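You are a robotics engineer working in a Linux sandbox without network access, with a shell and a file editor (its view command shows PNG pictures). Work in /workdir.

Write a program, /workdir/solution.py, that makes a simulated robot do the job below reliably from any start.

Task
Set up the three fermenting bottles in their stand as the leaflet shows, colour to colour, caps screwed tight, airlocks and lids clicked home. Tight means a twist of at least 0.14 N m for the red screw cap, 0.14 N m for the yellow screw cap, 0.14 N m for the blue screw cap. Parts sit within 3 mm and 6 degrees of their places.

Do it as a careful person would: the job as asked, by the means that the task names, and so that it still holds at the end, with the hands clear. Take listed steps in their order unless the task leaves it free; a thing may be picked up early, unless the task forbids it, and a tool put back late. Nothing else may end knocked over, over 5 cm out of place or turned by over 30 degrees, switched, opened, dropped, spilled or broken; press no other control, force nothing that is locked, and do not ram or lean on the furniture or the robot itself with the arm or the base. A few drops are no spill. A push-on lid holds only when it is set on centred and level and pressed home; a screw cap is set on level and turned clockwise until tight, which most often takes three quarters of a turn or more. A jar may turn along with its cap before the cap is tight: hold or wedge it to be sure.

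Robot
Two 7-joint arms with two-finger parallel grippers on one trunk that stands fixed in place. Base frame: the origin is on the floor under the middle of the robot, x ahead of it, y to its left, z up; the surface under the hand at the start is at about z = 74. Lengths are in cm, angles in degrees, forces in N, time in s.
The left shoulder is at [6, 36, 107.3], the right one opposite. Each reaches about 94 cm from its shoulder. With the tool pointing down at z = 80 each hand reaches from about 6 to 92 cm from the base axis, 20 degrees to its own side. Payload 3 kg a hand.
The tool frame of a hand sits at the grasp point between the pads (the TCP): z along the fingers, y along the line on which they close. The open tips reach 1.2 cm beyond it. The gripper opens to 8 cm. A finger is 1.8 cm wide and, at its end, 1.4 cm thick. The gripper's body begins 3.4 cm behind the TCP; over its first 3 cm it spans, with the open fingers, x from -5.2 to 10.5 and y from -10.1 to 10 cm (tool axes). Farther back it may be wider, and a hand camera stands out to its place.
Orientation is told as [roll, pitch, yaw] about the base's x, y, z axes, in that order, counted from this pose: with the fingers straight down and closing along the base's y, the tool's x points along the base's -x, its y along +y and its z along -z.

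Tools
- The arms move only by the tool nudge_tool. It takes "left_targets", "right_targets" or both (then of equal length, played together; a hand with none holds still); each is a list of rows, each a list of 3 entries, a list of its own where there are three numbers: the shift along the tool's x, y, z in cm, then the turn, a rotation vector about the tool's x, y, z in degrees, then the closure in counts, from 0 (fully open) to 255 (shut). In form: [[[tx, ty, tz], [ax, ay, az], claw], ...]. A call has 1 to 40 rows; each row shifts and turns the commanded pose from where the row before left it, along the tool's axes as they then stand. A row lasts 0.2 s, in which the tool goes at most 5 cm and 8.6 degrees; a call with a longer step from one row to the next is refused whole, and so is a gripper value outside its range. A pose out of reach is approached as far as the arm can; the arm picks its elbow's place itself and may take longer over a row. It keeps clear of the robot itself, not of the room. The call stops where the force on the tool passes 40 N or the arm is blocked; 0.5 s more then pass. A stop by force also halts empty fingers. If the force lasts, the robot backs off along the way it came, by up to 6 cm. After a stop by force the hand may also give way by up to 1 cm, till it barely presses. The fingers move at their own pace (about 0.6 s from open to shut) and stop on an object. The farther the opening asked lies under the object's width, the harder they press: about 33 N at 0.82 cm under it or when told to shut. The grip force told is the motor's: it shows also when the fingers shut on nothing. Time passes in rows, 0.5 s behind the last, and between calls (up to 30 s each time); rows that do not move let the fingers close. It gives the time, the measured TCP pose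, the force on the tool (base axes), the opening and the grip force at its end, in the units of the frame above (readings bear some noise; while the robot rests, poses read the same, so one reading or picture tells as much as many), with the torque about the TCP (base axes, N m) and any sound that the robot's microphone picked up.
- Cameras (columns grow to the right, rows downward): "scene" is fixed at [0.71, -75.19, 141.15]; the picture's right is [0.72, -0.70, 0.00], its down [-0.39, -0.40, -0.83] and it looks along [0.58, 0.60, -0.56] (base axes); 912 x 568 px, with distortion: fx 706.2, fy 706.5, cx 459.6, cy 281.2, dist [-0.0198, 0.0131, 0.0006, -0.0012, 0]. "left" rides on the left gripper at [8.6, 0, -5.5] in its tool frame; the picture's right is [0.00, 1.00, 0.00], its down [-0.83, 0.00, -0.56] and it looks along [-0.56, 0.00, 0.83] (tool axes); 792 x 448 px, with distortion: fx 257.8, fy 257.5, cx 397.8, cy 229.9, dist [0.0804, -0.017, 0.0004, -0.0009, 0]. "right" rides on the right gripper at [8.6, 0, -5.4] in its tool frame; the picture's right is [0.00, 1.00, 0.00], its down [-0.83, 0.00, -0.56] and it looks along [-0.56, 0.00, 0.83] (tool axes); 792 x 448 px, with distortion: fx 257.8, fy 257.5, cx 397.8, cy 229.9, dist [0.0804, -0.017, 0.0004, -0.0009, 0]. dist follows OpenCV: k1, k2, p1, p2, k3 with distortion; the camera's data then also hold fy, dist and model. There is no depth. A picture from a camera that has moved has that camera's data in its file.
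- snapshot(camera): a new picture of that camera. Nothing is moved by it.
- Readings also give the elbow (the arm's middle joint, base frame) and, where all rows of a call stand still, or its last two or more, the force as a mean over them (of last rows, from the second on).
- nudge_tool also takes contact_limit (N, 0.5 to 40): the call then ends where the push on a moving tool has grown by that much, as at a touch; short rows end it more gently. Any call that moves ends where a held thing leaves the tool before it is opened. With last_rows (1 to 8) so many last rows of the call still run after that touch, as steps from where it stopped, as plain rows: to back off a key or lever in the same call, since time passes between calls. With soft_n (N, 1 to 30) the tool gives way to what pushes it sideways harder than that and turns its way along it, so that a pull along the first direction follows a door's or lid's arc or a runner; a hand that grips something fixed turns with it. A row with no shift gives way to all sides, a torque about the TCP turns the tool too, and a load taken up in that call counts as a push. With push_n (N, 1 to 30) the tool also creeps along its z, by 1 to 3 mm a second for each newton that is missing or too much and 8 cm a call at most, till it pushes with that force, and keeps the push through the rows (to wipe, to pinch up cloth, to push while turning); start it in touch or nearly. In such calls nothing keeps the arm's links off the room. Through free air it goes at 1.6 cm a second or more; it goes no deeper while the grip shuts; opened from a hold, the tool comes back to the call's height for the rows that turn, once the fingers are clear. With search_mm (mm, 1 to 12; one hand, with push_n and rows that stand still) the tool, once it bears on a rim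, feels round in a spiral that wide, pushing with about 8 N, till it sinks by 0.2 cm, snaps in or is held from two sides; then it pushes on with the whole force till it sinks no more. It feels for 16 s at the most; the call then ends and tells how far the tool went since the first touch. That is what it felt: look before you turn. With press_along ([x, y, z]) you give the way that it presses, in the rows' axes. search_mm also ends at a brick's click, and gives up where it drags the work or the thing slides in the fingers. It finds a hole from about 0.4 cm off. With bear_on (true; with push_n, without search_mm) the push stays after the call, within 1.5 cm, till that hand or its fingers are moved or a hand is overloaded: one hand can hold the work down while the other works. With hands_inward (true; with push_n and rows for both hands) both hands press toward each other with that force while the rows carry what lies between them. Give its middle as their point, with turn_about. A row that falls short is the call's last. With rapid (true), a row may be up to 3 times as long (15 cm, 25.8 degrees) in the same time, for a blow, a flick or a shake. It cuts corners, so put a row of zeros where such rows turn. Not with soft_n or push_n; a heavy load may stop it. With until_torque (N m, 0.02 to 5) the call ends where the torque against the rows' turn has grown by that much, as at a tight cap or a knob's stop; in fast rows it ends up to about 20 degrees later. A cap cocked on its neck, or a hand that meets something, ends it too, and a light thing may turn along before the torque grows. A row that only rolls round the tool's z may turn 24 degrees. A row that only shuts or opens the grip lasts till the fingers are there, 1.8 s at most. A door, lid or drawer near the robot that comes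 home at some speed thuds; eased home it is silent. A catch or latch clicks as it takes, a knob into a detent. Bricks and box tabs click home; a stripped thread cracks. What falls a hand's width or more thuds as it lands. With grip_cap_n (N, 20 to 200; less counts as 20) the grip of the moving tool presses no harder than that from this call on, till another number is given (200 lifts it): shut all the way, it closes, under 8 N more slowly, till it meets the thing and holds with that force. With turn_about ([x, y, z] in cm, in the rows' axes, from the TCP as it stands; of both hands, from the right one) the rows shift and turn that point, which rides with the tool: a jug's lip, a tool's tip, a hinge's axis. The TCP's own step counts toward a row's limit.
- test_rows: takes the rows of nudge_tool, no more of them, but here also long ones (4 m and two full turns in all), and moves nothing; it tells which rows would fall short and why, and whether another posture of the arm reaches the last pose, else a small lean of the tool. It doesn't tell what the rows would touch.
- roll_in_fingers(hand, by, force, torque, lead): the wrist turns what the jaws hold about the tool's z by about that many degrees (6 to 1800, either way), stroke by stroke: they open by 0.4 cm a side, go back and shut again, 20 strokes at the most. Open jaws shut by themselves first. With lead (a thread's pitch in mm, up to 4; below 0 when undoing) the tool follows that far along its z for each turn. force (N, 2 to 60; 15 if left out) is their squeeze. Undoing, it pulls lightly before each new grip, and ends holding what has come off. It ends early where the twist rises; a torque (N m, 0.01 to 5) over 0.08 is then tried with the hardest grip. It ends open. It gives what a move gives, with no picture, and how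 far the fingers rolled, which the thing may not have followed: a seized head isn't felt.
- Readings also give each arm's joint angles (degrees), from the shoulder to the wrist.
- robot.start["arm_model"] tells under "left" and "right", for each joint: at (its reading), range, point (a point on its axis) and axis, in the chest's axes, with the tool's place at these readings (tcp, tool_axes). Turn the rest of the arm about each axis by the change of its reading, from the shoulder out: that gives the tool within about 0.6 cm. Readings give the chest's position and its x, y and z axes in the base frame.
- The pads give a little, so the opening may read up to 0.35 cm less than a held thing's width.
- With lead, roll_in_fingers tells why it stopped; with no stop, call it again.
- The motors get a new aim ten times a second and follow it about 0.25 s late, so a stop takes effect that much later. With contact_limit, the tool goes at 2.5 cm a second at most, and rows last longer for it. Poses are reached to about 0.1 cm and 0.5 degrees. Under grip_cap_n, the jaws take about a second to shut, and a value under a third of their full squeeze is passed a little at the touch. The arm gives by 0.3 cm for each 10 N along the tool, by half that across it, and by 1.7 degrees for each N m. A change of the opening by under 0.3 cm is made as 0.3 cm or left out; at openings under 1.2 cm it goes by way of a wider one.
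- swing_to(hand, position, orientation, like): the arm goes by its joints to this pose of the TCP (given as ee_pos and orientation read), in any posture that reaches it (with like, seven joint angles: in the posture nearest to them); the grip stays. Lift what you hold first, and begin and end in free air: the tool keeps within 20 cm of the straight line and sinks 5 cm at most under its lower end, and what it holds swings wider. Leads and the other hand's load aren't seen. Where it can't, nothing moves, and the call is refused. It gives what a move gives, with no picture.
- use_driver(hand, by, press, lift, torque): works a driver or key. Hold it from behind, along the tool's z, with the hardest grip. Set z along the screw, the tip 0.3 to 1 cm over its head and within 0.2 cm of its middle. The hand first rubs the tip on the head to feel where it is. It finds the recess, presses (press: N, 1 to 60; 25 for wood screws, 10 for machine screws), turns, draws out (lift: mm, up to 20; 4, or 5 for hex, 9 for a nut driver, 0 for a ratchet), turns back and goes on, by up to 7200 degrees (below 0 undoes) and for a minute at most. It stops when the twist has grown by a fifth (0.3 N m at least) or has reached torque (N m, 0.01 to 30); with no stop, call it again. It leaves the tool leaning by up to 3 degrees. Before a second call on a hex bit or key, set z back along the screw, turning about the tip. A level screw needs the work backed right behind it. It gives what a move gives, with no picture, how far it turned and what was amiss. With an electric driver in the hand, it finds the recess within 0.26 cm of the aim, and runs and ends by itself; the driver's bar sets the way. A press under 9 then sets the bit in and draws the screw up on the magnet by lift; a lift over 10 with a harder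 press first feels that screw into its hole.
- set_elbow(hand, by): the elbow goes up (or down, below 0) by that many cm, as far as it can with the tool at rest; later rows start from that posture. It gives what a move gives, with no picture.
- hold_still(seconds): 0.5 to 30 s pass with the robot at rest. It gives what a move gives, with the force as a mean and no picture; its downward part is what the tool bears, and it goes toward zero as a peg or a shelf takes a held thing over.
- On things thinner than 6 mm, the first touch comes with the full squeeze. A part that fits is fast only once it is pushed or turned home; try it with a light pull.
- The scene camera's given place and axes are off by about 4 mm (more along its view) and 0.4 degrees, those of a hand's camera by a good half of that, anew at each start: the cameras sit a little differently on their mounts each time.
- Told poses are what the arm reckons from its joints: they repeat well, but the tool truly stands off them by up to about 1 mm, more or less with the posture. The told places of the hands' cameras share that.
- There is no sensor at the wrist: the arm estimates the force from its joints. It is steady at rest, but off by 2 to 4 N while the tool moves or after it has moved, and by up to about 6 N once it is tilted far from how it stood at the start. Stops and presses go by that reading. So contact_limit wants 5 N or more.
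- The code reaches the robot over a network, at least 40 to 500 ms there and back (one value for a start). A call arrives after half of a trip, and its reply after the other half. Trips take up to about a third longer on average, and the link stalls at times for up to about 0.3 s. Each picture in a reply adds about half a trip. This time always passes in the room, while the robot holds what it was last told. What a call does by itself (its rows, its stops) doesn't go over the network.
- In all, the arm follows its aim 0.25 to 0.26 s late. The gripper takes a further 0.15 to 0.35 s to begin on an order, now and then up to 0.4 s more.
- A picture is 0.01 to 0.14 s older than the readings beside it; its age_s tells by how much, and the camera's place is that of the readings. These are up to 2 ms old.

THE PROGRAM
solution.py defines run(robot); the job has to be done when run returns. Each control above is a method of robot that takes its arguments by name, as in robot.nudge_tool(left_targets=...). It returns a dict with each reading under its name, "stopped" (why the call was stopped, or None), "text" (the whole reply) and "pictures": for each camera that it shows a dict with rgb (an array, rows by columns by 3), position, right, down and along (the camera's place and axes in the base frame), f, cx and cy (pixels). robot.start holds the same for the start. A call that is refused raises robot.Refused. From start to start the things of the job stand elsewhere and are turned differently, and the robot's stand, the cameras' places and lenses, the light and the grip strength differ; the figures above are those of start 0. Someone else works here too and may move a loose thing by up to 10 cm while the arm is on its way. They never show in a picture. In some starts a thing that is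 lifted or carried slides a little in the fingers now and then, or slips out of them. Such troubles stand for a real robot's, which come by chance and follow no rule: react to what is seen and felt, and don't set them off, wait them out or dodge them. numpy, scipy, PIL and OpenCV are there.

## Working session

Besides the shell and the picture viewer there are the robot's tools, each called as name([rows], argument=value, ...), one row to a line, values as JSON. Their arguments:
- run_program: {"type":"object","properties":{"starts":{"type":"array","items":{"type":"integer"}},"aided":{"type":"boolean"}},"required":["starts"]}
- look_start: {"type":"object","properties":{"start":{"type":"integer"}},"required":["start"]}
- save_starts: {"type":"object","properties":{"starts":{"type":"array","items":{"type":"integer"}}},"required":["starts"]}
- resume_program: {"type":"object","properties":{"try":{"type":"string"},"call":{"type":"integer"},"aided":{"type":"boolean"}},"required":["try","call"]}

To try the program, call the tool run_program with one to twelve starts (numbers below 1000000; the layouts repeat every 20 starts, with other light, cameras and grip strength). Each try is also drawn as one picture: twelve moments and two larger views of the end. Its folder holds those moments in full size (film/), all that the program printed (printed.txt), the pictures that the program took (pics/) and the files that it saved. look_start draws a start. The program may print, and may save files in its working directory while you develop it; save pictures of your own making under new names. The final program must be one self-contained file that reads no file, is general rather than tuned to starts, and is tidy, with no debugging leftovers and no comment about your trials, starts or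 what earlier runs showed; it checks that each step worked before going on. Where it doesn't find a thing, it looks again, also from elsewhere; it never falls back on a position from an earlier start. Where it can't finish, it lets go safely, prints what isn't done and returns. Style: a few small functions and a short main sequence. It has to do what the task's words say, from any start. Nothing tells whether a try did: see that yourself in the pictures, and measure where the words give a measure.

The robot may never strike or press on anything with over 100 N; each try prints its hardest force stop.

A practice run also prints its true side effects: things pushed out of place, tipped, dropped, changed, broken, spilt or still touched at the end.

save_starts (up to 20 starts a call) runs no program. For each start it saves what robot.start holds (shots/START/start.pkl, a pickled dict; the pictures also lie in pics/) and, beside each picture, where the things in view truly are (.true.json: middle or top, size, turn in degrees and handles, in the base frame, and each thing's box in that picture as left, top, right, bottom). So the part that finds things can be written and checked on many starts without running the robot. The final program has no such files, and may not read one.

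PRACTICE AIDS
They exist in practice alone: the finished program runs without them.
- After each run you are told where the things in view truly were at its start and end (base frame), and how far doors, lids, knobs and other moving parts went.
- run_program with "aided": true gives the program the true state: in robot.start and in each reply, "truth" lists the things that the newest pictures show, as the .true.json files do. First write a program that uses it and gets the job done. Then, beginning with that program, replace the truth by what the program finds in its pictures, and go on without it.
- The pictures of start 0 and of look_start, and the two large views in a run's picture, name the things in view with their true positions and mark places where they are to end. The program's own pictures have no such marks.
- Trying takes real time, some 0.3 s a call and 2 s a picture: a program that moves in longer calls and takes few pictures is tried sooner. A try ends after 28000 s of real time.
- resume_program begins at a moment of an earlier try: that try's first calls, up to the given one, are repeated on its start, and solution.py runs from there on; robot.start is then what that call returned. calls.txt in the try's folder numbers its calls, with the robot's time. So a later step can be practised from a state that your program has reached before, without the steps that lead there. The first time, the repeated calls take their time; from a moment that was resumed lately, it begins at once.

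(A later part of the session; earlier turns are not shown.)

```bash
cd /workdir; ls; ls src dev; wc -l src/*.py; cat src/a_model.py src/b_see.py
```

```text
dev
pics
runs
shots
solution.py
src
start0
dev:
base.py
build.py
cl1.py
cl2.py
cl3.py
data.py
debug.py
e1.py
e2.py
e3.py
e4.py
e5.py
e6.py
e7.py
ed.py
elb.py
f.sh
flip.py
ik.py
k.py
k10.py
k11.py
k2.py
k3.py
k4.py
k5.py
k6.py
k7.py
k8.py
k9.py
lib.py
mock.py
mont.py
n1.py
n2.py
n3.py
n4.py
n5.py
n6.py
n7.py
p1.py
p2.py
p3.py
p4.py
p5.py
resume.py
s1.py
slips.py
sv.py
sv2.py
sv3.py
sv4.py
sv5.py
sv6.py
sv7.py
t1.py
t10.py
t2.py
t3.py
t4.py
t5.py
t6.py
t7.py
t8.py
t9.py
util.py
x1.py
x2.py
x3.py
x4.py
x5.py
x6.py

src:
a_model.py
b_see.py
c_fit.py
d_world.py
e_arm.py
f_plan.py
g_job.py
  119 src/a_model.py
  178 src/b_see.py
  160 src/c_fit.py
  182 src/d_world.py
  222 src/e_arm.py
  171 src/f_plan.py
  425 src/g_job.py
 1457 total
"""Sets up three fermenting bottles in their stand. Lengths in cm, angles in degrees, forces in N."""
from contextlib import suppress
from dataclasses import dataclass, field, replace

import cv2
import numpy as np
from scipy import ndimage
from scipy.spatial import cKDTree
from scipy.spatial.transform import Rotation

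UP = np.array([0.0, 0.0, 1.0])
TABLE = 74.0
COLOURS = ("yellow", "red", "blue")  # the middle one first, while there is most room round it
STEPS = ("bottle", "ring", "cap", "airlock", "bell", "lid")

# ---------------------------------------------------------------- the parts and the hand

# A part is a pile of tubes about its axis: outer radius, inner radius, from, to, share of its colour.
TUBES = {
    "bottle": [(2.72, 0, -3.58, -0.08, 1), (2.71, 0, -3.59, -0.07, 0), (2.73, 0, -3.12, -0.62, 1)],
    "ring": [(2.2, 1.57, -0.4, 0.53, 1)],
    "cap": [(1.84, 0, -1.1, 0.68, 1), (0.9, 0.48, 0.68, 1.12, 0), (0.49, 0, 0.68, 0.69, 0)],
    "airlock": [(1.5, 0, -1.19, 2.3, 0.9), (1.25, 0, 2.3, 2.35, 0.9), (1.52, 0, -0.43, 0.16, 1),
                (1.52, 0, 1.06, 1.08, 1), (0.4, 0, -3.02, 3.06, 0.8)],
    "bell": [(0.9, 0, 1.5, 1.53, 1), (0.9, 0, -1.47, 1.52, 1)],
    "lid": [(1.8, 0, -0.92, 1.02, 1)],
    "glass": [(2.7, 0, -6.3, 1.0, 0), (1.55, 0, 2.9, 6.3, 0)],  # a bottle's body and neck
}
OPEN_END = {"bell": 0.52, "lid": 0.42}  # the contrast on an end, above which it is the open one
RADIUS = {"bottle": 2.7, "ring": 2.2, "cap": 1.85, "airlock": 1.5, "bell": 0.9, "lid": 1.8}
HALF = {"bottle": 6.3, "ring": 0.5, "cap": 1.15, "airlock": 3.05, "bell": 1.55, "lid": 1.0}
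WIDTH = {"bottle": 3.0, "ring": 4.4, "cap": 3.65, "airlock": 3.0, "bell": 1.8, "lid": 3.6}  # where it is held
# Height of each mounted part's middle over the table.
SEAT = {"bottle": 7.3, "ring": 11.2, "cap": 13.4, "airlock": 15.8, "bell": 17.6, "lid": 18.6}
STAND_SIZE = np.array([25.0, 9.0, 3.0])
HOLE = {"red": -8.0, "yellow": 0.0, "blue": 8.0}
HOLE_RADIUS, STRIP_ASIDE = 2.78, -3.8


@dataclass(eq=False)
class Part:
    """A round part. Its axis points to the end that is on top once it is mounted."""
    kind: str
    colour: str
    centre: np.ndarray
    axis: np.ndarray
    score: float = 0.0

    def __str__(self):
        return f"{self.colour} {self.kind}"

    @property
    def lying(self):
        return abs(self.axis[2]) < 0.5

    @property
    def inverted(self):
        return self.axis[2] < -0.5


def unit(v):
    return v / np.maximum(np.linalg.norm(v, axis=-1, keepdims=True), 1e-9)


def heading(yaw):
    a = np.radians(yaw)
    return np.stack([np.cos(a), np.sin(a), 0 * a], -1)


def azimuth(v):
    return np.degrees(np.arctan2(v[..., 1], v[..., 0]))


def turn(vector):
    return Rotation.from_rotvec(vector, degrees=True).as_matrix()


def wrapped(degrees):
    return (degrees + 180) % 360 - 180


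def angle(a, b):
    return np.degrees(np.arccos(np.clip((a * b).sum(-1), -1, 1)))


def square_to(axis, v):
    """The direction of v's share that is square to the axis."""
    return unit(v - axis * (v * axis).sum(-1, keepdims=True))


def across(axis):
    """Two unit vectors square to the axis and to each other."""
    u = unit(np.cross(axis, UP if abs(axis[2]) < 0.9 else [1.0, 0, 0]))
    return u, np.cross(axis, u)


def grid(*ranges):
    return np.stack(np.meshgrid(*ranges, indexing="ij"), -1)


def peak(values):
    return np.unravel_index(values.argmax(), values.shape)


def hand_balls(opening):
    """Balls (x, y, z, radius) that fill the hand, in the tool frame; the first ten are the fingers."""
    finger = [(0.7, 0.5, 0.8), (0.75, -0.4, 0.9), (1.2, -1.4, 1.0), (1.6, -2.3, 1.1), (1.7, -3.2, 1.1)]
    balls = [(0, s * (opening / 2 + y), z, r) for s in (-1, 1) for y, z, r in finger]
    balls += [(x, y, -4.7, 1.35) for x in (-0.9, 0.9) for y in np.linspace(-9, 9, 11)]
    balls += [(0, y, z, 2.6) for y in np.linspace(-7.8, 7.8, 7) for z in (-6.5, -9)]
    balls += [(-3.8, 0, -5.7, 1.9), (9.3, 0, -6.4, 2.3), (6.5, 0, -8.2, 1.5), (4, 0, -9, 1.5)]
    balls += [(0, 0, z, 5.0) for z in (-13.5, -17, -21, -25)]
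    balls += [(5, s * 5, -13, 2.8) for s in (-1, 1)]
    return np.array(balls, float)


HAND = len(hand_balls(0))


# ---------------------------------------------------------------- seeing

def ramp(x, low, high):
    return np.clip((x - low) / (high - low), 0, 1)


class Camera:
    """What is learnt about a hand camera: its white, its shift and turn on the mount, its arm's offset."""

    def __init__(self, picture):
        rgb = picture["rgb"]
        fingers = np.concatenate([rgb[-48:-8, 150:200], rgb[-48:-8, -192:-142]]).reshape(-1, 3)
        self.white = 2.05 * np.median(fingers, 0).astype(np.float32)
        self.fix, self.offset = np.zeros(6), np.zeros(3)


class View:
    """One picture, with a map of each part colour. balls are the fingers, in the base frame."""

    def __init__(self, picture, camera, balls):
        self.lens, self.camera, self.balls = picture, camera, balls
        self.told_axes = np.array([picture[k] for k in ("right", "down", "along")], float)
        self.rgb = cv2.GaussianBlur(picture["rgb"].astype(np.float32), (0, 0), 0.6) / camera.white
        r, g, b = np.log(self.rgb + 0.02).transpose(2, 0, 1)
        warm, lemon, lit = r - g, g - b, ramp(self.rgb.max(2), 0.07, 0.16)
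        grey, spot = abs(warm) + abs(lemon), cv2.GaussianBlur(b, (0, 0), 2.5) - cv2.GaussianBlur(b, (0, 0), 8)
        self.maps = {
            "red": ramp(warm - 0.8 * np.maximum(lemon, 0), 0.18, 0.62) * lit,
            "yellow": ramp(lemon - 1.1 * warm, 0.1, 0.54) * ramp(warm, 0, 0.08) * lit,
            "blue": ramp(-lemon, 0.02, 0.38) * lit,
            "white": ramp(grey, 0.45, 0.25) * ramp(spot, 0.03, 0.17) * lit,  # spots only: the table has glare
            "paper": ramp(grey, 0.42, 0.2) * ramp(self.rgb[..., 1], 0.15, 0.38),
        }

    @property
    def eye(self):
        return self.lens["position"] + self.camera.offset + self.camera.fix[:3] @ self.told_axes

    @property
    def axes(self):
        return turn(self.camera.fix[3:]).T @ self.told_axes

    def project(self, points):
        x, y, z = np.moveaxis((points - self.eye) @ self.axes.T, -1, 0)
        x, y = x / np.maximum(z, 0.1), y / np.maximum(z, 0.1)
        k1, k2, p1, p2, k3 = self.lens["dist"]
        r2 = np.minimum(x * x + y * y, 3.5)
        k = 1 + r2 * (k1 + r2 * (k2 + r2 * k3))
        u = x * k + 2 * p1 * x * y + p2 * (r2 + 2 * x * x)
        v = y * k + 2 * p2 * x * y + p1 * (r2 + 2 * y * y)
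        return np.stack([self.lens["f"] * u + self.lens["cx"], self.lens["fy"] * v + self.lens["cy"]], -1)

    def ray(self, pixel):
        k = self.lens
        matrix = np.array([[k["f"], 0, k["cx"]], [0, k["fy"], k["cy"]], [0, 0, 1]])
        x, y = cv2.undistortPoints(np.array([[pixel]], float), matrix, np.array(k["dist"], float))[0, 0]
        return np.array([x, y, 1]) @ self.axes

    def at_height(self, ray, z):
        return self.eye + ray * (z - self.eye[2]) / min(ray[2], -1e-3)

    def sample(self, image, points):
        """The image at a two-dimensional array of points."""
        return cv2.remap(image, self.project(points).astype(np.float32), None, cv2.INTER_LINEAR)

    def shows(self, points):
        """Which points are in the picture and not behind a finger."""
        pixels = self.project(points)
        inside = ((pixels > 3) & (pixels < np.array(self.rgb.shape[1::-1]) - 4)).all(-1)
        rays, balls = points - self.eye, self.balls[:, :3] - self.eye
        nearest = unit(rays) @ balls.T
        hit = (balls ** 2).sum(1) - nearest ** 2 < (self.balls[:, 3] + 0.15) ** 2
        return inside & ~(hit & (nearest < np.linalg.norm(rays, axis=-1)[..., None] + 0.5)).any(-1)

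    def blobs(self, colour):
        """Rays through the middles of the patches of a colour."""
        _, _, stats, middles = cv2.connectedComponentsWithStats((self.maps[colour] > 0.35).astype(np.uint8))
        return [self.ray(m) for m, s in zip(middles[1:], stats[1:]) if 25 < s[cv2.CC_STAT_AREA] < 12000]


def cast(parts, eye, rays):
    """How far each unit ray goes till it meets one of the parts, and the share of colour there."""
    depth, paint = np.full(rays.shape[:-1], np.inf), np.zeros(rays.shape[:-1], np.float32)
    for part in parts:
        start = eye - part.centre
        height, climb = start @ part.axis, rays @ part.axis + 1e-9
        slant = 1 - climb ** 2 + 1e-8
        middle = (height * climb - rays @ start) / slant
        miss = start @ start - height ** 2 - slant * middle ** 2
        for outer, inner, low, high, share in TUBES[part.kind]:
            body, bore = (np.sqrt(np.maximum(r * r - miss, 0) / slant) for r in (outer, inner))
            ends = np.sort([(low - height) / climb, (high - height) / climb], 0)
            enter = np.maximum(ends[0], middle - body)
            enter = np.where(abs(enter - middle) < bore, middle + bore, enter)
            hit = (enter < np.minimum(ends[1], middle + body)) & (enter < depth)
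            depth[hit], paint[hit] = enter[hit], share
    return depth, paint


def painted_middle(part):
    return part.centre + part.axis * np.mean(TUBES[part.kind][0][2:4])


def overlap(seen, paint, window):
    """For each shift, how well a painted shape and a colour map cover each other (0 to 1)."""
    both, found = cv2.matchTemplate(seen, paint, cv2.TM_CCORR), cv2.matchTemplate(seen ** 2, window, cv2.TM_CCORR)
    return both / (found + (paint ** 2).sum() - both + 1e-6)


def likeness(rgb, shape, window):
    """For each shift, how much a picture looks like a white shape on a darker ground (0 to 1)."""
    shape = cv2.GaussianBlur(shape, (0, 0), 0.8)
    alike = np.nan_to_num(cv2.matchTemplate(rgb.min(2), shape, cv2.TM_CCOEFF_NORMED, mask=window), posinf=0).clip(0, 1)
    pale = cv2.matchTemplate(ramp(rgb.min(2) / (rgb.max(2) + 0.05), 0.5, 0.7), shape, cv2.TM_CCORR) / (shape.sum() + 1e-6)
    return alike ** 3 * pale


def match(view, part, slack):
    """The part, slid level by up to slack to where its colour fits best; its score tells how well."""
    step, middle = 0.15, painted_middle(part)
    size, play = int((np.hypot(RADIUS[part.kind], min(HALF[part.kind], 3)) + 0.5) / step), int(slack / step)
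    axes = np.array(across(unit(middle - view.eye)))
    span = np.arange(-size - play, size + play + 1) * step
    points = middle + grid(span, span) @ axes
    inner = points[play:len(span) - play, play:len(span) - play]
    rays, visible = unit(inner - view.eye), view.shows(inner)
    depth, paint = cast([part], view.eye, rays)
    window = visible * cv2.dilate(np.float32(depth < np.inf), cv2.getStructuringElement(cv2.MORPH_ELLIPSE, (9, 9)))
    if part.colour == "white":
        top = paint * np.float32(ramp(view.eye[2] + depth.clip(max=1e3) * rays[..., 2] - middle[2], -0.2, 0))
        scores = np.maximum(*(likeness(view.sample(view.rgb, points), top + side * paint, window) for side in (0, 1)))
    else:
        levels = (0, 0.5) if part.kind in ("bottle", "airlock") else (0.4, 0.9)
        scores = overlap(ramp(view.sample(view.maps[part.colour], points), *levels), paint * visible, window)
    best = peak(scores)
    moved = view.at_height(middle + (np.array(best) - play) * step @ axes - view.eye, middle[2])
    return replace(part, centre=part.centre + moved - middle, score=float(scores[best]))


def resting(kind, colour, where, axis):
    """A part that rests on the table with its coloured piece over the given place."""
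    part = Part(kind, colour, np.zeros(3), axis)
    part.centre = np.append((where - painted_middle(part))[:2], TABLE + (RADIUS if part.lying else HALF)[kind])
    return part


def apart(a, b):
    return np.linalg.norm((a - b)[..., :2], axis=-1)


def confirm(views, part, slack=0.75, most=None):
    """The part as the nearest views see it; near ones count most, those that it is hidden from least."""
    views = sorted((v for v in views if v.shows(painted_middle(part))), key=lambda v: apart(v.eye, part.centre))[:most]
    if not views:
        return replace(part, score=0.0)
    fits = [match(v, part, slack) for v in views]
    scores = np.array([p.score for p in fits])
    weights = (0.1 + ramp(scores, 0.4, 0.7)) / [np.sum((v.eye - part.centre) ** 2) for v in views]
    centre = np.average([p.centre for p in fits], 0, weights * (scores + 0.01) ** 3)
    return replace(part, centre=centre, score=np.average(scores, 0, weights))


def candidates(views, kind, colour, axes, near):
    """All places that near accepts where such a part may rest, with the best of the given axes."""
    height = painted_middle(resting(kind, colour, np.zeros(3), axes[0]))[2]
    spots = [(v, v.at_height(ray, height)) for v in views for ray in v.blobs(colour)]
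    rough = [match(v, resting(kind, colour, w, axes[0]), 2.4 if kind == "bottle" else 1.2) for v, w in spots if near(w)]
    tried, found = [], []
    for guess in sorted(rough, key=lambda p: -p.score):
        where = painted_middle(guess)
        if guess.score > 0.4 and all(apart(where, w) > 1.2 for w in tried):
            tried.append(where)
            if confirm(views, guess).score > 0.35:
                poses = [confirm(views, resting(kind, colour, where, a), 1.0, 3) for a in axes]
                found.append(confirm(views, max(poses, key=lambda p: p.score - 0.08 * p.lying)))
    return found
```

```bash
cd /workdir; cat src/c_fit.py src/d_world.py
```

```text
# ---------------------------------------------------------------- fitting outlines to edges

def circle(centre, axis, radius, spacing=0.3):
    """Points on a circle, and its direction at each."""
    u, v = across(axis)
    a = np.linspace(0, 2 * np.pi, max(8, int(2 * np.pi * radius / spacing)), endpoint=False)[:, None]
    return centre + radius * (np.cos(a) * u + np.sin(a) * v), np.cos(a) * v - np.sin(a) * u


def line(start, end, spacing=0.3):
    """Points on a line, short of its ends, and its direction at each."""
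    shares = np.linspace(0, 1, max(2, int(np.linalg.norm(end - start) / spacing)) + 2)[1:-1, None]
    return start + shares * (end - start), np.tile(unit(end - start), (len(shares), 1))


def visible_edges(view, curves, hiders):
    points, directions = (np.vstack(side) for side in zip(*curves))
    rays = points - view.eye
    clear = cast(hiders, view.eye, unit(rays))[0] > np.linalg.norm(rays, axis=1) - 0.06
    keep = clear & view.shows(points)
    return points[keep], directions[keep]


def part_edges(view, parts, hiders=()):
    """The rims and side outlines of parts that a view shows."""
    curves = []
    for part in parts:
        towards = view.eye - part.centre
        towards -= part.axis * (towards @ part.axis)
        distance, towards = np.linalg.norm(towards), unit(towards)
        for outer, inner, low, high, _ in TUBES[part.kind]:
            ends = [part.centre + h * part.axis for h in (low, high)]
            curves += [circle(end, part.axis, r) for end in ends for r in (outer, inner) if r]
            if distance > outer:
                lean = outer / distance
                for side in (-1, 1):
                    out = lean * towards + side * np.sqrt(1 - lean ** 2) * np.cross(part.axis, towards)
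                    curves.append(line(*(end + (outer + 0.002) * out for end in ends), 0.2))
    return visible_edges(view, curves, [*parts, *hiders])


def nearest_edges(view, pixels, normals, reach):
    """How far along each normal the picture has an edge, and how clear that is (0 to 1)."""
    along = np.arange(-reach - 1, reach + 1.01, 0.5)
    strips = (pixels[:, None] + along[:, None] * normals[:, None]).astype(np.float32)
    profile = cv2.remap(view.rgb, strips, None, cv2.INTER_CUBIC, borderMode=cv2.BORDER_REPLICATE)
    slope = np.linalg.norm(profile[:, 2:] - profile[:, :-2], axis=2)
    before, here, after, along = slope[:, :-2], slope[:, 1:-1], slope[:, 2:], along[2:-2]
    peaks = here * ((here >= before) & (here > after))
    best = np.arange(len(pixels)), np.argmax(np.sqrt(peaks) * np.exp(-0.5 * (along / reach) ** 2), 1)
    between = 0.25 * (before - after) / np.minimum(before - 2 * here + after, -1e-6)
    return along[best[1]] + np.clip(between[best], -0.5, 0.5), ramp(peaks[best], 0.012, 0.04)


def fit_edges(views, edges, pivot, basis, spread, reaches):
    """Moves a rigid outline onto the pictures' edges.

    spread is how far off it may be: three shifts and three turns about pivot, in the rows of basis, and
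    with six more also the camera's fix. Returns the shift, the turn and the share of the outline found.
    """
    pairs = [(v, e) for v, e in zip(views, edges) if len(e[0])]
    spread, first_fix = np.array(spread, float), views[0].camera.fix
    x = np.zeros(len(spread))
    if not pairs:
        return np.zeros(3), np.eye(3), 0.0

    def pixels(x, step=0.0):
        views[0].camera.fix = first_fix + (x[6:] if len(x) > 6 else 0)
        turned = turn(x[3:6] @ basis).T
        return np.vstack([v.project((p + step * d - pivot) @ turned + pivot + x[:3] @ basis) for v, (p, d) in pairs])

    cuts = np.cumsum([len(e[0]) for _, e in pairs])[:-1]
    for reach in reaches:
        start = pixels(x)
        normals = unit(pixels(x, 0.02) - start)[:, ::-1] * [1, -1]
        found = [nearest_edges(v, p, n, reach) for (v, _), p, n in zip(pairs, np.split(start, cuts), np.split(normals, cuts))]
        miss, clear = np.hstack(found)
        slopes = np.array([((pixels(x + 1e-3 * e) - start) * normals).sum(1) / 1e-3 for e in np.eye(len(x))])
        for _ in range(4):
            weights = 0.25 * clear / (1 + (3 * miss / reach) ** 2)
            change = np.linalg.solve(slopes * weights @ slopes.T + np.diag(spread ** -2), slopes * weights @ miss - x / spread ** 2)
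            x, miss = x + change, miss - change @ slopes
    pixels(x)
    return x[:3] @ basis, turn(x[3:6] @ basis), float(np.mean(clear * (abs(miss) < 1)))


def refine(views, parts, spread, reaches=(4, 3, 2, 2), basis=np.eye(3), hiders=()):
    """The last of some rigidly joined parts, after fitting them all to the edges."""
    last = parts[-1]
    edges = [part_edges(v, parts, hiders) for v in views]
    shift, turned, found = fit_edges(views, edges, last.centre, basis, spread, reaches)
    return replace(last, centre=last.centre + shift, axis=turned @ last.axis, score=found)


def way_round(views, part):
    """A loose part or else its reverse: a bottle shows that by its glass, a lid or a bell by the shadows in its open end."""
    def facing(view):
        return abs(part.axis @ unit(view.eye - part.centre))

    ends = [replace(resting(part.kind, part.colour, painted_middle(part), s * part.axis), score=part.score) for s in (1, -1)]
    if part.kind == "bottle" and part.lying:
        return max(ends, key=lambda p: refine(views, [replace(p, kind="glass")], [0.1, 0.1] + [1e-3] * 4).score)
    views = [v for v in views if v.shows(part.centre) and facing(v) > 0.4]
    if part.kind not in OPEN_END or not views:
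        return part
    view = max(views, key=lambda v: facing(v) / np.linalg.norm(v.eye - part.centre))
    opened, closed = sorted(ends, key=lambda p: p.axis @ (view.eye - p.centre))
    end = part.centre - HALF[part.kind] * opened.axis
    face = np.vstack([circle(end, part.axis, r * RADIUS[part.kind], 0.15)[0] for r in np.linspace(0.15, 0.88, 6)])
    dark, light = np.percentile(view.sample(view.rgb.max(2), face[None]), [12, 88])
    log("CONTRAST", round(1 - dark / (light + 1e-6), 2))  # DBG
    if not view.shows(face).all():
        return part
    return opened if dark < (1 - OPEN_END[part.kind]) * light else closed


@dataclass
class Stand:
    """The middle of the stand's top, and the heading from the red hole to the blue one."""
    top: np.ndarray
    yaw: float
    score: float = 0.0

    def at(self, along, aside=0.0):
        return self.top + np.multiply.outer(along, heading(self.yaw)) + np.multiply.outer(aside, heading(self.yaw + 90))

    def border(self, along, aside, length, width, lift=0.0):
        corners = self.at(along + length / 2 * np.array([-1, 1, 1, -1]), aside + width / 2 * np.array([-1, -1, 1, 1]))
        return [line(a + lift * UP, b + lift * UP, 0.5) for a, b in zip(corners, np.roll(corners, 1, 0))]

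    def block(self, size):
        """Points all through a block of that size under this top."""
        along, aside = grid(*(np.linspace(-s / 2, s / 2, int(s / 0.6) + 1) for s in size[:2])).reshape(-1, 2).T
        return np.vstack([self.at(along, aside) - depth * UP for depth in (0, size[2] / 2)])

    def refined(self, views, spread, reaches, hiders=()):
        curves = self.border(0, 0, *STAND_SIZE[:2])
        for along in HOLE.values():
            curves += [circle(self.at(along), UP, HOLE_RADIUS, 0.5), *self.border(along, STRIP_ASIDE, 6, 1, 0.05)]
        edges = [visible_edges(v, curves, hiders) for v in views]
        shift, turned, found = fit_edges(views, edges, self.top, np.eye(3), spread, reaches)
        return Stand(self.top + shift, self.yaw + azimuth(turned[:, 0]), found)


def find_stand(views):
    """The stand, by its row of red, yellow and blue strips; None where there is none."""
    def strips(stand):
        spots = {c: stand.at(HOLE[c] + np.linspace(-2.5, 2.5, 9), STRIP_ASIDE)[None] for c in COLOURS}
        return sum(min(v.sample(v.maps[c], spots[c]).mean() for c in COLOURS) for v in views)

    guesses = []
    for view in views:
        reds, blues = ([view.at_height(r, TABLE + STAND_SIZE[2]) for r in view.blobs(c)] for c in ("red", "blue"))
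        for red, blue in ((r, b) for r in reds for b in blues if abs(apart(r, b) - 16) < 2):
            yaw = azimuth(blue - red)
            guesses.append(Stand((red + blue) / 2 - STRIP_ASIDE * heading(yaw + 90), yaw))
    fits = [g.refined(views, [2, 2, 1e-3, 1e-3, 1e-3, 5], (6, 5, 4, 3)) for g in sorted(guesses, key=strips)[-5:]]
    return max((f for f in fits if strips(f) > 0.5), key=lambda f: f.score, default=None)


# ---------------------------------------------------------------- what is on the table

CELL = 0.5
FLOOR_PLAN = grid(np.arange(20, 105, CELL), np.arange(-100, 70, CELL), [TABLE])[:, :, 0]
LEAFLET_RISE, LEAFLET_DEPTH, WALL_GAP = 29.5, 10.0, 0.5
RACK_SIZE, RACK_PITCH = np.array([17.5, 4.5, 2.5]), 6.2


def overhead(views, images, height=0.0):
    """The mean of the views' images over the floor plan, at a height above the table."""
    plan = FLOOR_PLAN + height * UP
    shown = np.array([v.shows(plan) for v in views])
    return (shown * [v.sample(i, plan) for v, i in zip(views, images)]).sum(0) / np.maximum(shown.sum(0), 1)


def backdrop(views, stand):
    """The feet of the leaflet and of the wall (two points each), from where the table gives way to white."""
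    white = overhead(views, [v.maps["paper"] for v in views])
    rise = np.roll(white, -1, 0) - np.roll(white, 2, 0)
    xs, ys = FLOOR_PLAN[:, 0, 0], FLOOR_PLAN[0, :, 1]
    middle = np.searchsorted(ys, stand.top[1])
    tracks = xs[:, None] + np.linspace(-0.12, 0.12, 25)[:, None, None] * (ys - ys[middle])
    lines = ndimage.map_coordinates(rise, np.broadcast_arrays((tracks - xs[0]) / CELL, np.arange(len(ys))), order=1)
    right, left = (np.cumsum(half[..., :80] - 0.45, -1) for half in (lines[..., middle::-1], lines[..., middle:]))
    front = peak(np.where(xs > stand.top[0], right.max(-1) + left.max(-1) - 0.5 * xs, -np.inf))
    back = peak(np.where(xs > xs[front[1]] + LEAFLET_DEPTH, lines.sum(-1), -np.inf))
    ends = [middle - right[front].argmax() - 1, middle + left[front].argmax() + 1]
    return [np.array([[track[i], ys[i], TABLE] for i in span])
            for track, span in ((tracks[front], ends), (tracks[back] + WALL_GAP, [0, -1]))]


def sheet(foot, top, spacing):
    """Points all over a four-sided sheet that is swept from the line foot by the vector top."""
    along, up = (np.linspace(0, 1, int(np.linalg.norm(v) / spacing) + 2) for v in (foot[1] - foot[0], top))
    return (foot[0] + grid(along, up) @ [foot[1] - foot[0], top]).reshape(-1, 3)


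def agreement(views, points):
    """How well the views agree on the fine detail at a level array of points (0 to 1)."""
    total, squares, count = 0, 0, 0
    for view in views:
        shown = cv2.erode(view.shows(points).astype(np.float32), np.ones((7, 7)))
        flat = np.log(view.sample(view.rgb, points) + 0.03)
        detail = (flat - cv2.GaussianBlur(flat, (0, 0), 1.5)) * shown[..., None]
        detail /= np.sqrt(cv2.GaussianBlur((detail ** 2).sum(-1), (0, 0), 1.5) + 6e-4)[..., None]
        total, squares, count = total + detail, squares + (detail ** 2).sum(-1), count + shown
    return cv2.GaussianBlur(((total ** 2).sum(-1) - squares) / np.maximum(count * (count - 1), 12), (0, 0), 1.5)


def relief(views):
    """Points on whatever stands on the table: where the views agree better than elsewhere on the same rays."""
    space = FLOOR_PLAN + np.arange(28)[:, None, None, None] * UP
    scores = np.array([agreement(views, level) for level in space])
    likely = (scores > 0.3) & (scores == scores.max(0))
    points, scores, beaten = space[likely], scores[likely], 0
    for view in views:
        shown, best = view.shows(points), np.zeros(view.rgb.shape[:2])
        columns, rows = view.project(points[shown]).astype(int).T
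        np.maximum.at(best, (rows, columns), scores[shown])
        best = cv2.dilate(best, np.ones((3, 3)))
        beaten += np.bincount(np.flatnonzero(shown), best[rows, columns] > scores[shown] + 0.15, len(points))
    points = points[(beaten < 2) & (points[:, 2] > TABLE + 1) & (points[:, 2] < TABLE + 9)]  # higher ones are false matches
    squat = points * [1, 1, 0.25]
    return points[cKDTree(squat).query_ball_point(squat, 1.2, return_length=True) >= 18]


def rack(views, near):
    """Points on the dark rack, which is too plain for relief but has a row of three holes."""
    light = overhead(views, [v.rgb[..., 0] for v in views], RACK_SIZE[2]) + 0.02
    dots = 1 - light / ndimage.minimum_filter(light, footprint=abs(np.hypot(*np.ogrid[-3:4, -3:4]) - 2.7) < 0.6)
    cells = np.argwhere((dots > 0.1) & near(FLOOR_PLAN))
    pairs = cells[cKDTree(cells).query_pairs(2.1 * RACK_PITCH / CELL, output_type="ndarray")]
    rows = [(np.mean([dots[tuple(c)] for c in (a, b, (a + b) // 2)]), FLOOR_PLAN[tuple(a)], FLOOR_PLAN[tuple(b)])
            for a, b in pairs if np.linalg.norm(a - b) > 1.85 * RACK_PITCH / CELL]
    score, a, b = max(rows, key=lambda row: row[0], default=(0, UP, UP))
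    log("RACK", round(score, 2), (a + b) / 2)  # DBG
    return Stand((a + b) / 2 + RACK_SIZE[2] * UP, azimuth(b - a)).block(RACK_SIZE) if score > 0.4 else np.empty((0, 3))


def skin(part):
    """Points all over a part."""
    tubes = [(2.7, 0, -6.3, 1.6, 0), (1.7, 0, 1.6, 6.3, 0)] if part.kind == "bottle" else TUBES[part.kind]
    return np.vstack([circle(part.centre + h * part.axis, part.axis, outer, 0.6)[0]
                      for outer, _, low, high, _ in tubes for h in np.linspace(low, high, int(high - low) + 2)])


def resting_axes(kind, fallen):
    lying = list(heading(np.arange(0, 360, 20.0)))
    return lying if kind == "airlock" else [UP] + lying * (fallen and kind != "ring")


@dataclass
class World:
    """The stand, the loose and the mounted parts, all else that is in the hands' way, and spots on the table."""
    stand: Stand
    leaflet: np.ndarray = None
    wall: np.ndarray = None
    clutter: np.ndarray = None
    spots: np.ndarray = None
    loose: list = field(default_factory=list)
    stacks: dict = field(default_factory=lambda: {c: [] for c in COLOURS})

    def open_table(self, points):
        """Which points lie where a loose part can: before the wall, and beside the stand and the leaflet."""
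        x, y = points[..., 0], points[..., 1]
        local = (points - self.stand.top) @ heading(self.stand.yaw + np.array([0, 90])).T
        behind = (x > np.interp(y, *self.leaflet.T[1::-1]) - 0.5) & (y > self.leaflet[0, 1]) & (y < self.leaflet[1, 1])
        inside = (x > 20) & (x < self.wall[:, 0].max()) & (apart(points, self.stand.top) < 100)
        return inside & ~behind & (abs(local) > STAND_SIZE[:2] / 2).any(-1)

    def wanted(self):
        """The kinds and colours of the parts that are not mounted yet."""
        return [(k, "white" if k == "bell" else c) for c in COLOURS for k in STEPS[len(self.stacks[c]):]]

    def find_parts(self, views, fallen=False):
        """Gives each wanted part the place that suits it best, one part to a place."""
        wanted = self.wanted()
        offers = [p for k, c in sorted(set(wanted)) for p in candidates(views, k, c, resting_axes(k, fallen), self.open_table)]
        offers = [way_round(views, p) if p.lying else p for p in offers]
        offers += [replace(p, score=p.score + 0.25 * (p.score > 0.55)) for p in (confirm(views, known) for known in self.loose)]
        self.loose = []
        for part in sorted(offers, key=lambda p: 0.004 * max(0, apart(p.centre, self.stand.top) - 50) - p.score):
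            free = all(apart(part.centre, p.centre) > 0.8 * (RADIUS[part.kind] + RADIUS[p.kind]) for p in self.loose)
            if part.score > 0.6 and free and (part.kind, part.colour) in wanted:
                wanted.remove((part.kind, part.colour))
                self.loose.append(part)

    def find_clutter(self, views):
        tops = relief(views)
        tops = tops[self.open_table(tops)]
        known = cKDTree(np.vstack([self.stand.block(STAND_SIZE), *map(skin, self.loose)])[:, :2])
        tops = tops[known.query(tops[:, :2])[0] > 2]
        columns = [tops[tops[:, 2] - d > TABLE] - d * UP for d in np.arange(0, 9, 1.5)]
        self.clutter = np.vstack([*columns, rack(views, self.open_table)])

    def follow_stand(self, views):
        """Should the stand have been moved, moves what is mounted along with it."""
        stand, holes = find_stand(views), np.array([HOLE[c] for c in COLOURS])
        log("STAND", stand, self.stand)  # DBG
        if stand and stand.score > 0.5 and apart(stand.at(holes), self.stand.at(holes)).max() > 0.6:
            self.stand = stand
            for colour, place in zip(COLOURS, stand.at(holes)):
                self.centre_stack(colour, place)

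    def centre_stack(self, colour, place):
        for part in self.stacks[colour]:
            part.centre = np.append(place[:2], part.centre[2])

    def find_spots(self):
        """Places between the parts, which are sure to be on the table."""
        places = np.array([p.centre[:2] for p in self.loose] + [self.stand.top[:2]])
        middles = np.unique(4 * np.round((places + places[:, None]).reshape(-1, 2) / 8), axis=0)
        spots = np.insert(middles, 2, TABLE, axis=1)
        self.spots = spots[self.open_table(spots) & (spots[:, 0] > places[:, 0].min() + 3)]

    def obstacles(self, without=()):
        parts = [p for p in self.loose + sum(self.stacks.values(), []) if p not in without]
        slant, back = np.array([LEAFLET_DEPTH, 0, LEAFLET_RISE]), np.array([LEAFLET_DEPTH + 6, 0, 0])
        room = [sheet(self.leaflet, slant, 0.8), sheet(self.leaflet, back, 1.0), sheet(self.wall, 60 * UP, 1.0)]
        points = np.vstack([*room, self.clutter, self.stand.block(STAND_SIZE), *map(skin, parts)])
        return cKDTree(points, leafsize=32, compact_nodes=False, balanced_tree=False)

    def seat(self, kind, colour):
        """Where a part belongs: on the axis of what is mounted already."""
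        stack = self.stacks[colour]
        x, y, _ = stack[-1].centre if stack else self.stand.at(HOLE[colour])
        return Part(kind, "white" if kind == "bell" else colour, np.array([x, y, TABLE + SEAT[kind]]), UP)

    def loose_for(self, seat):
        return [p for p in self.loose if str(p) == str(seat)]

    def stack_for(self, part):
        """The colour of the stack that a part is meant for."""
        return part.colour if part.colour in COLOURS else min(COLOURS, key=lambda c: len(self.stacks[c]))

    def ahead(self, kind):
        """The world as it will be once all parts of this kind are mounted, but with those still lying about too."""
        step = STEPS.index(kind)
        stacks = {c: [self.seat(k, c) for k in STEPS[:step + 1]] for c in COLOURS}
        return replace(self, stacks=stacks, loose=[p for p in self.loose if p.kind in STEPS[step:]])
```

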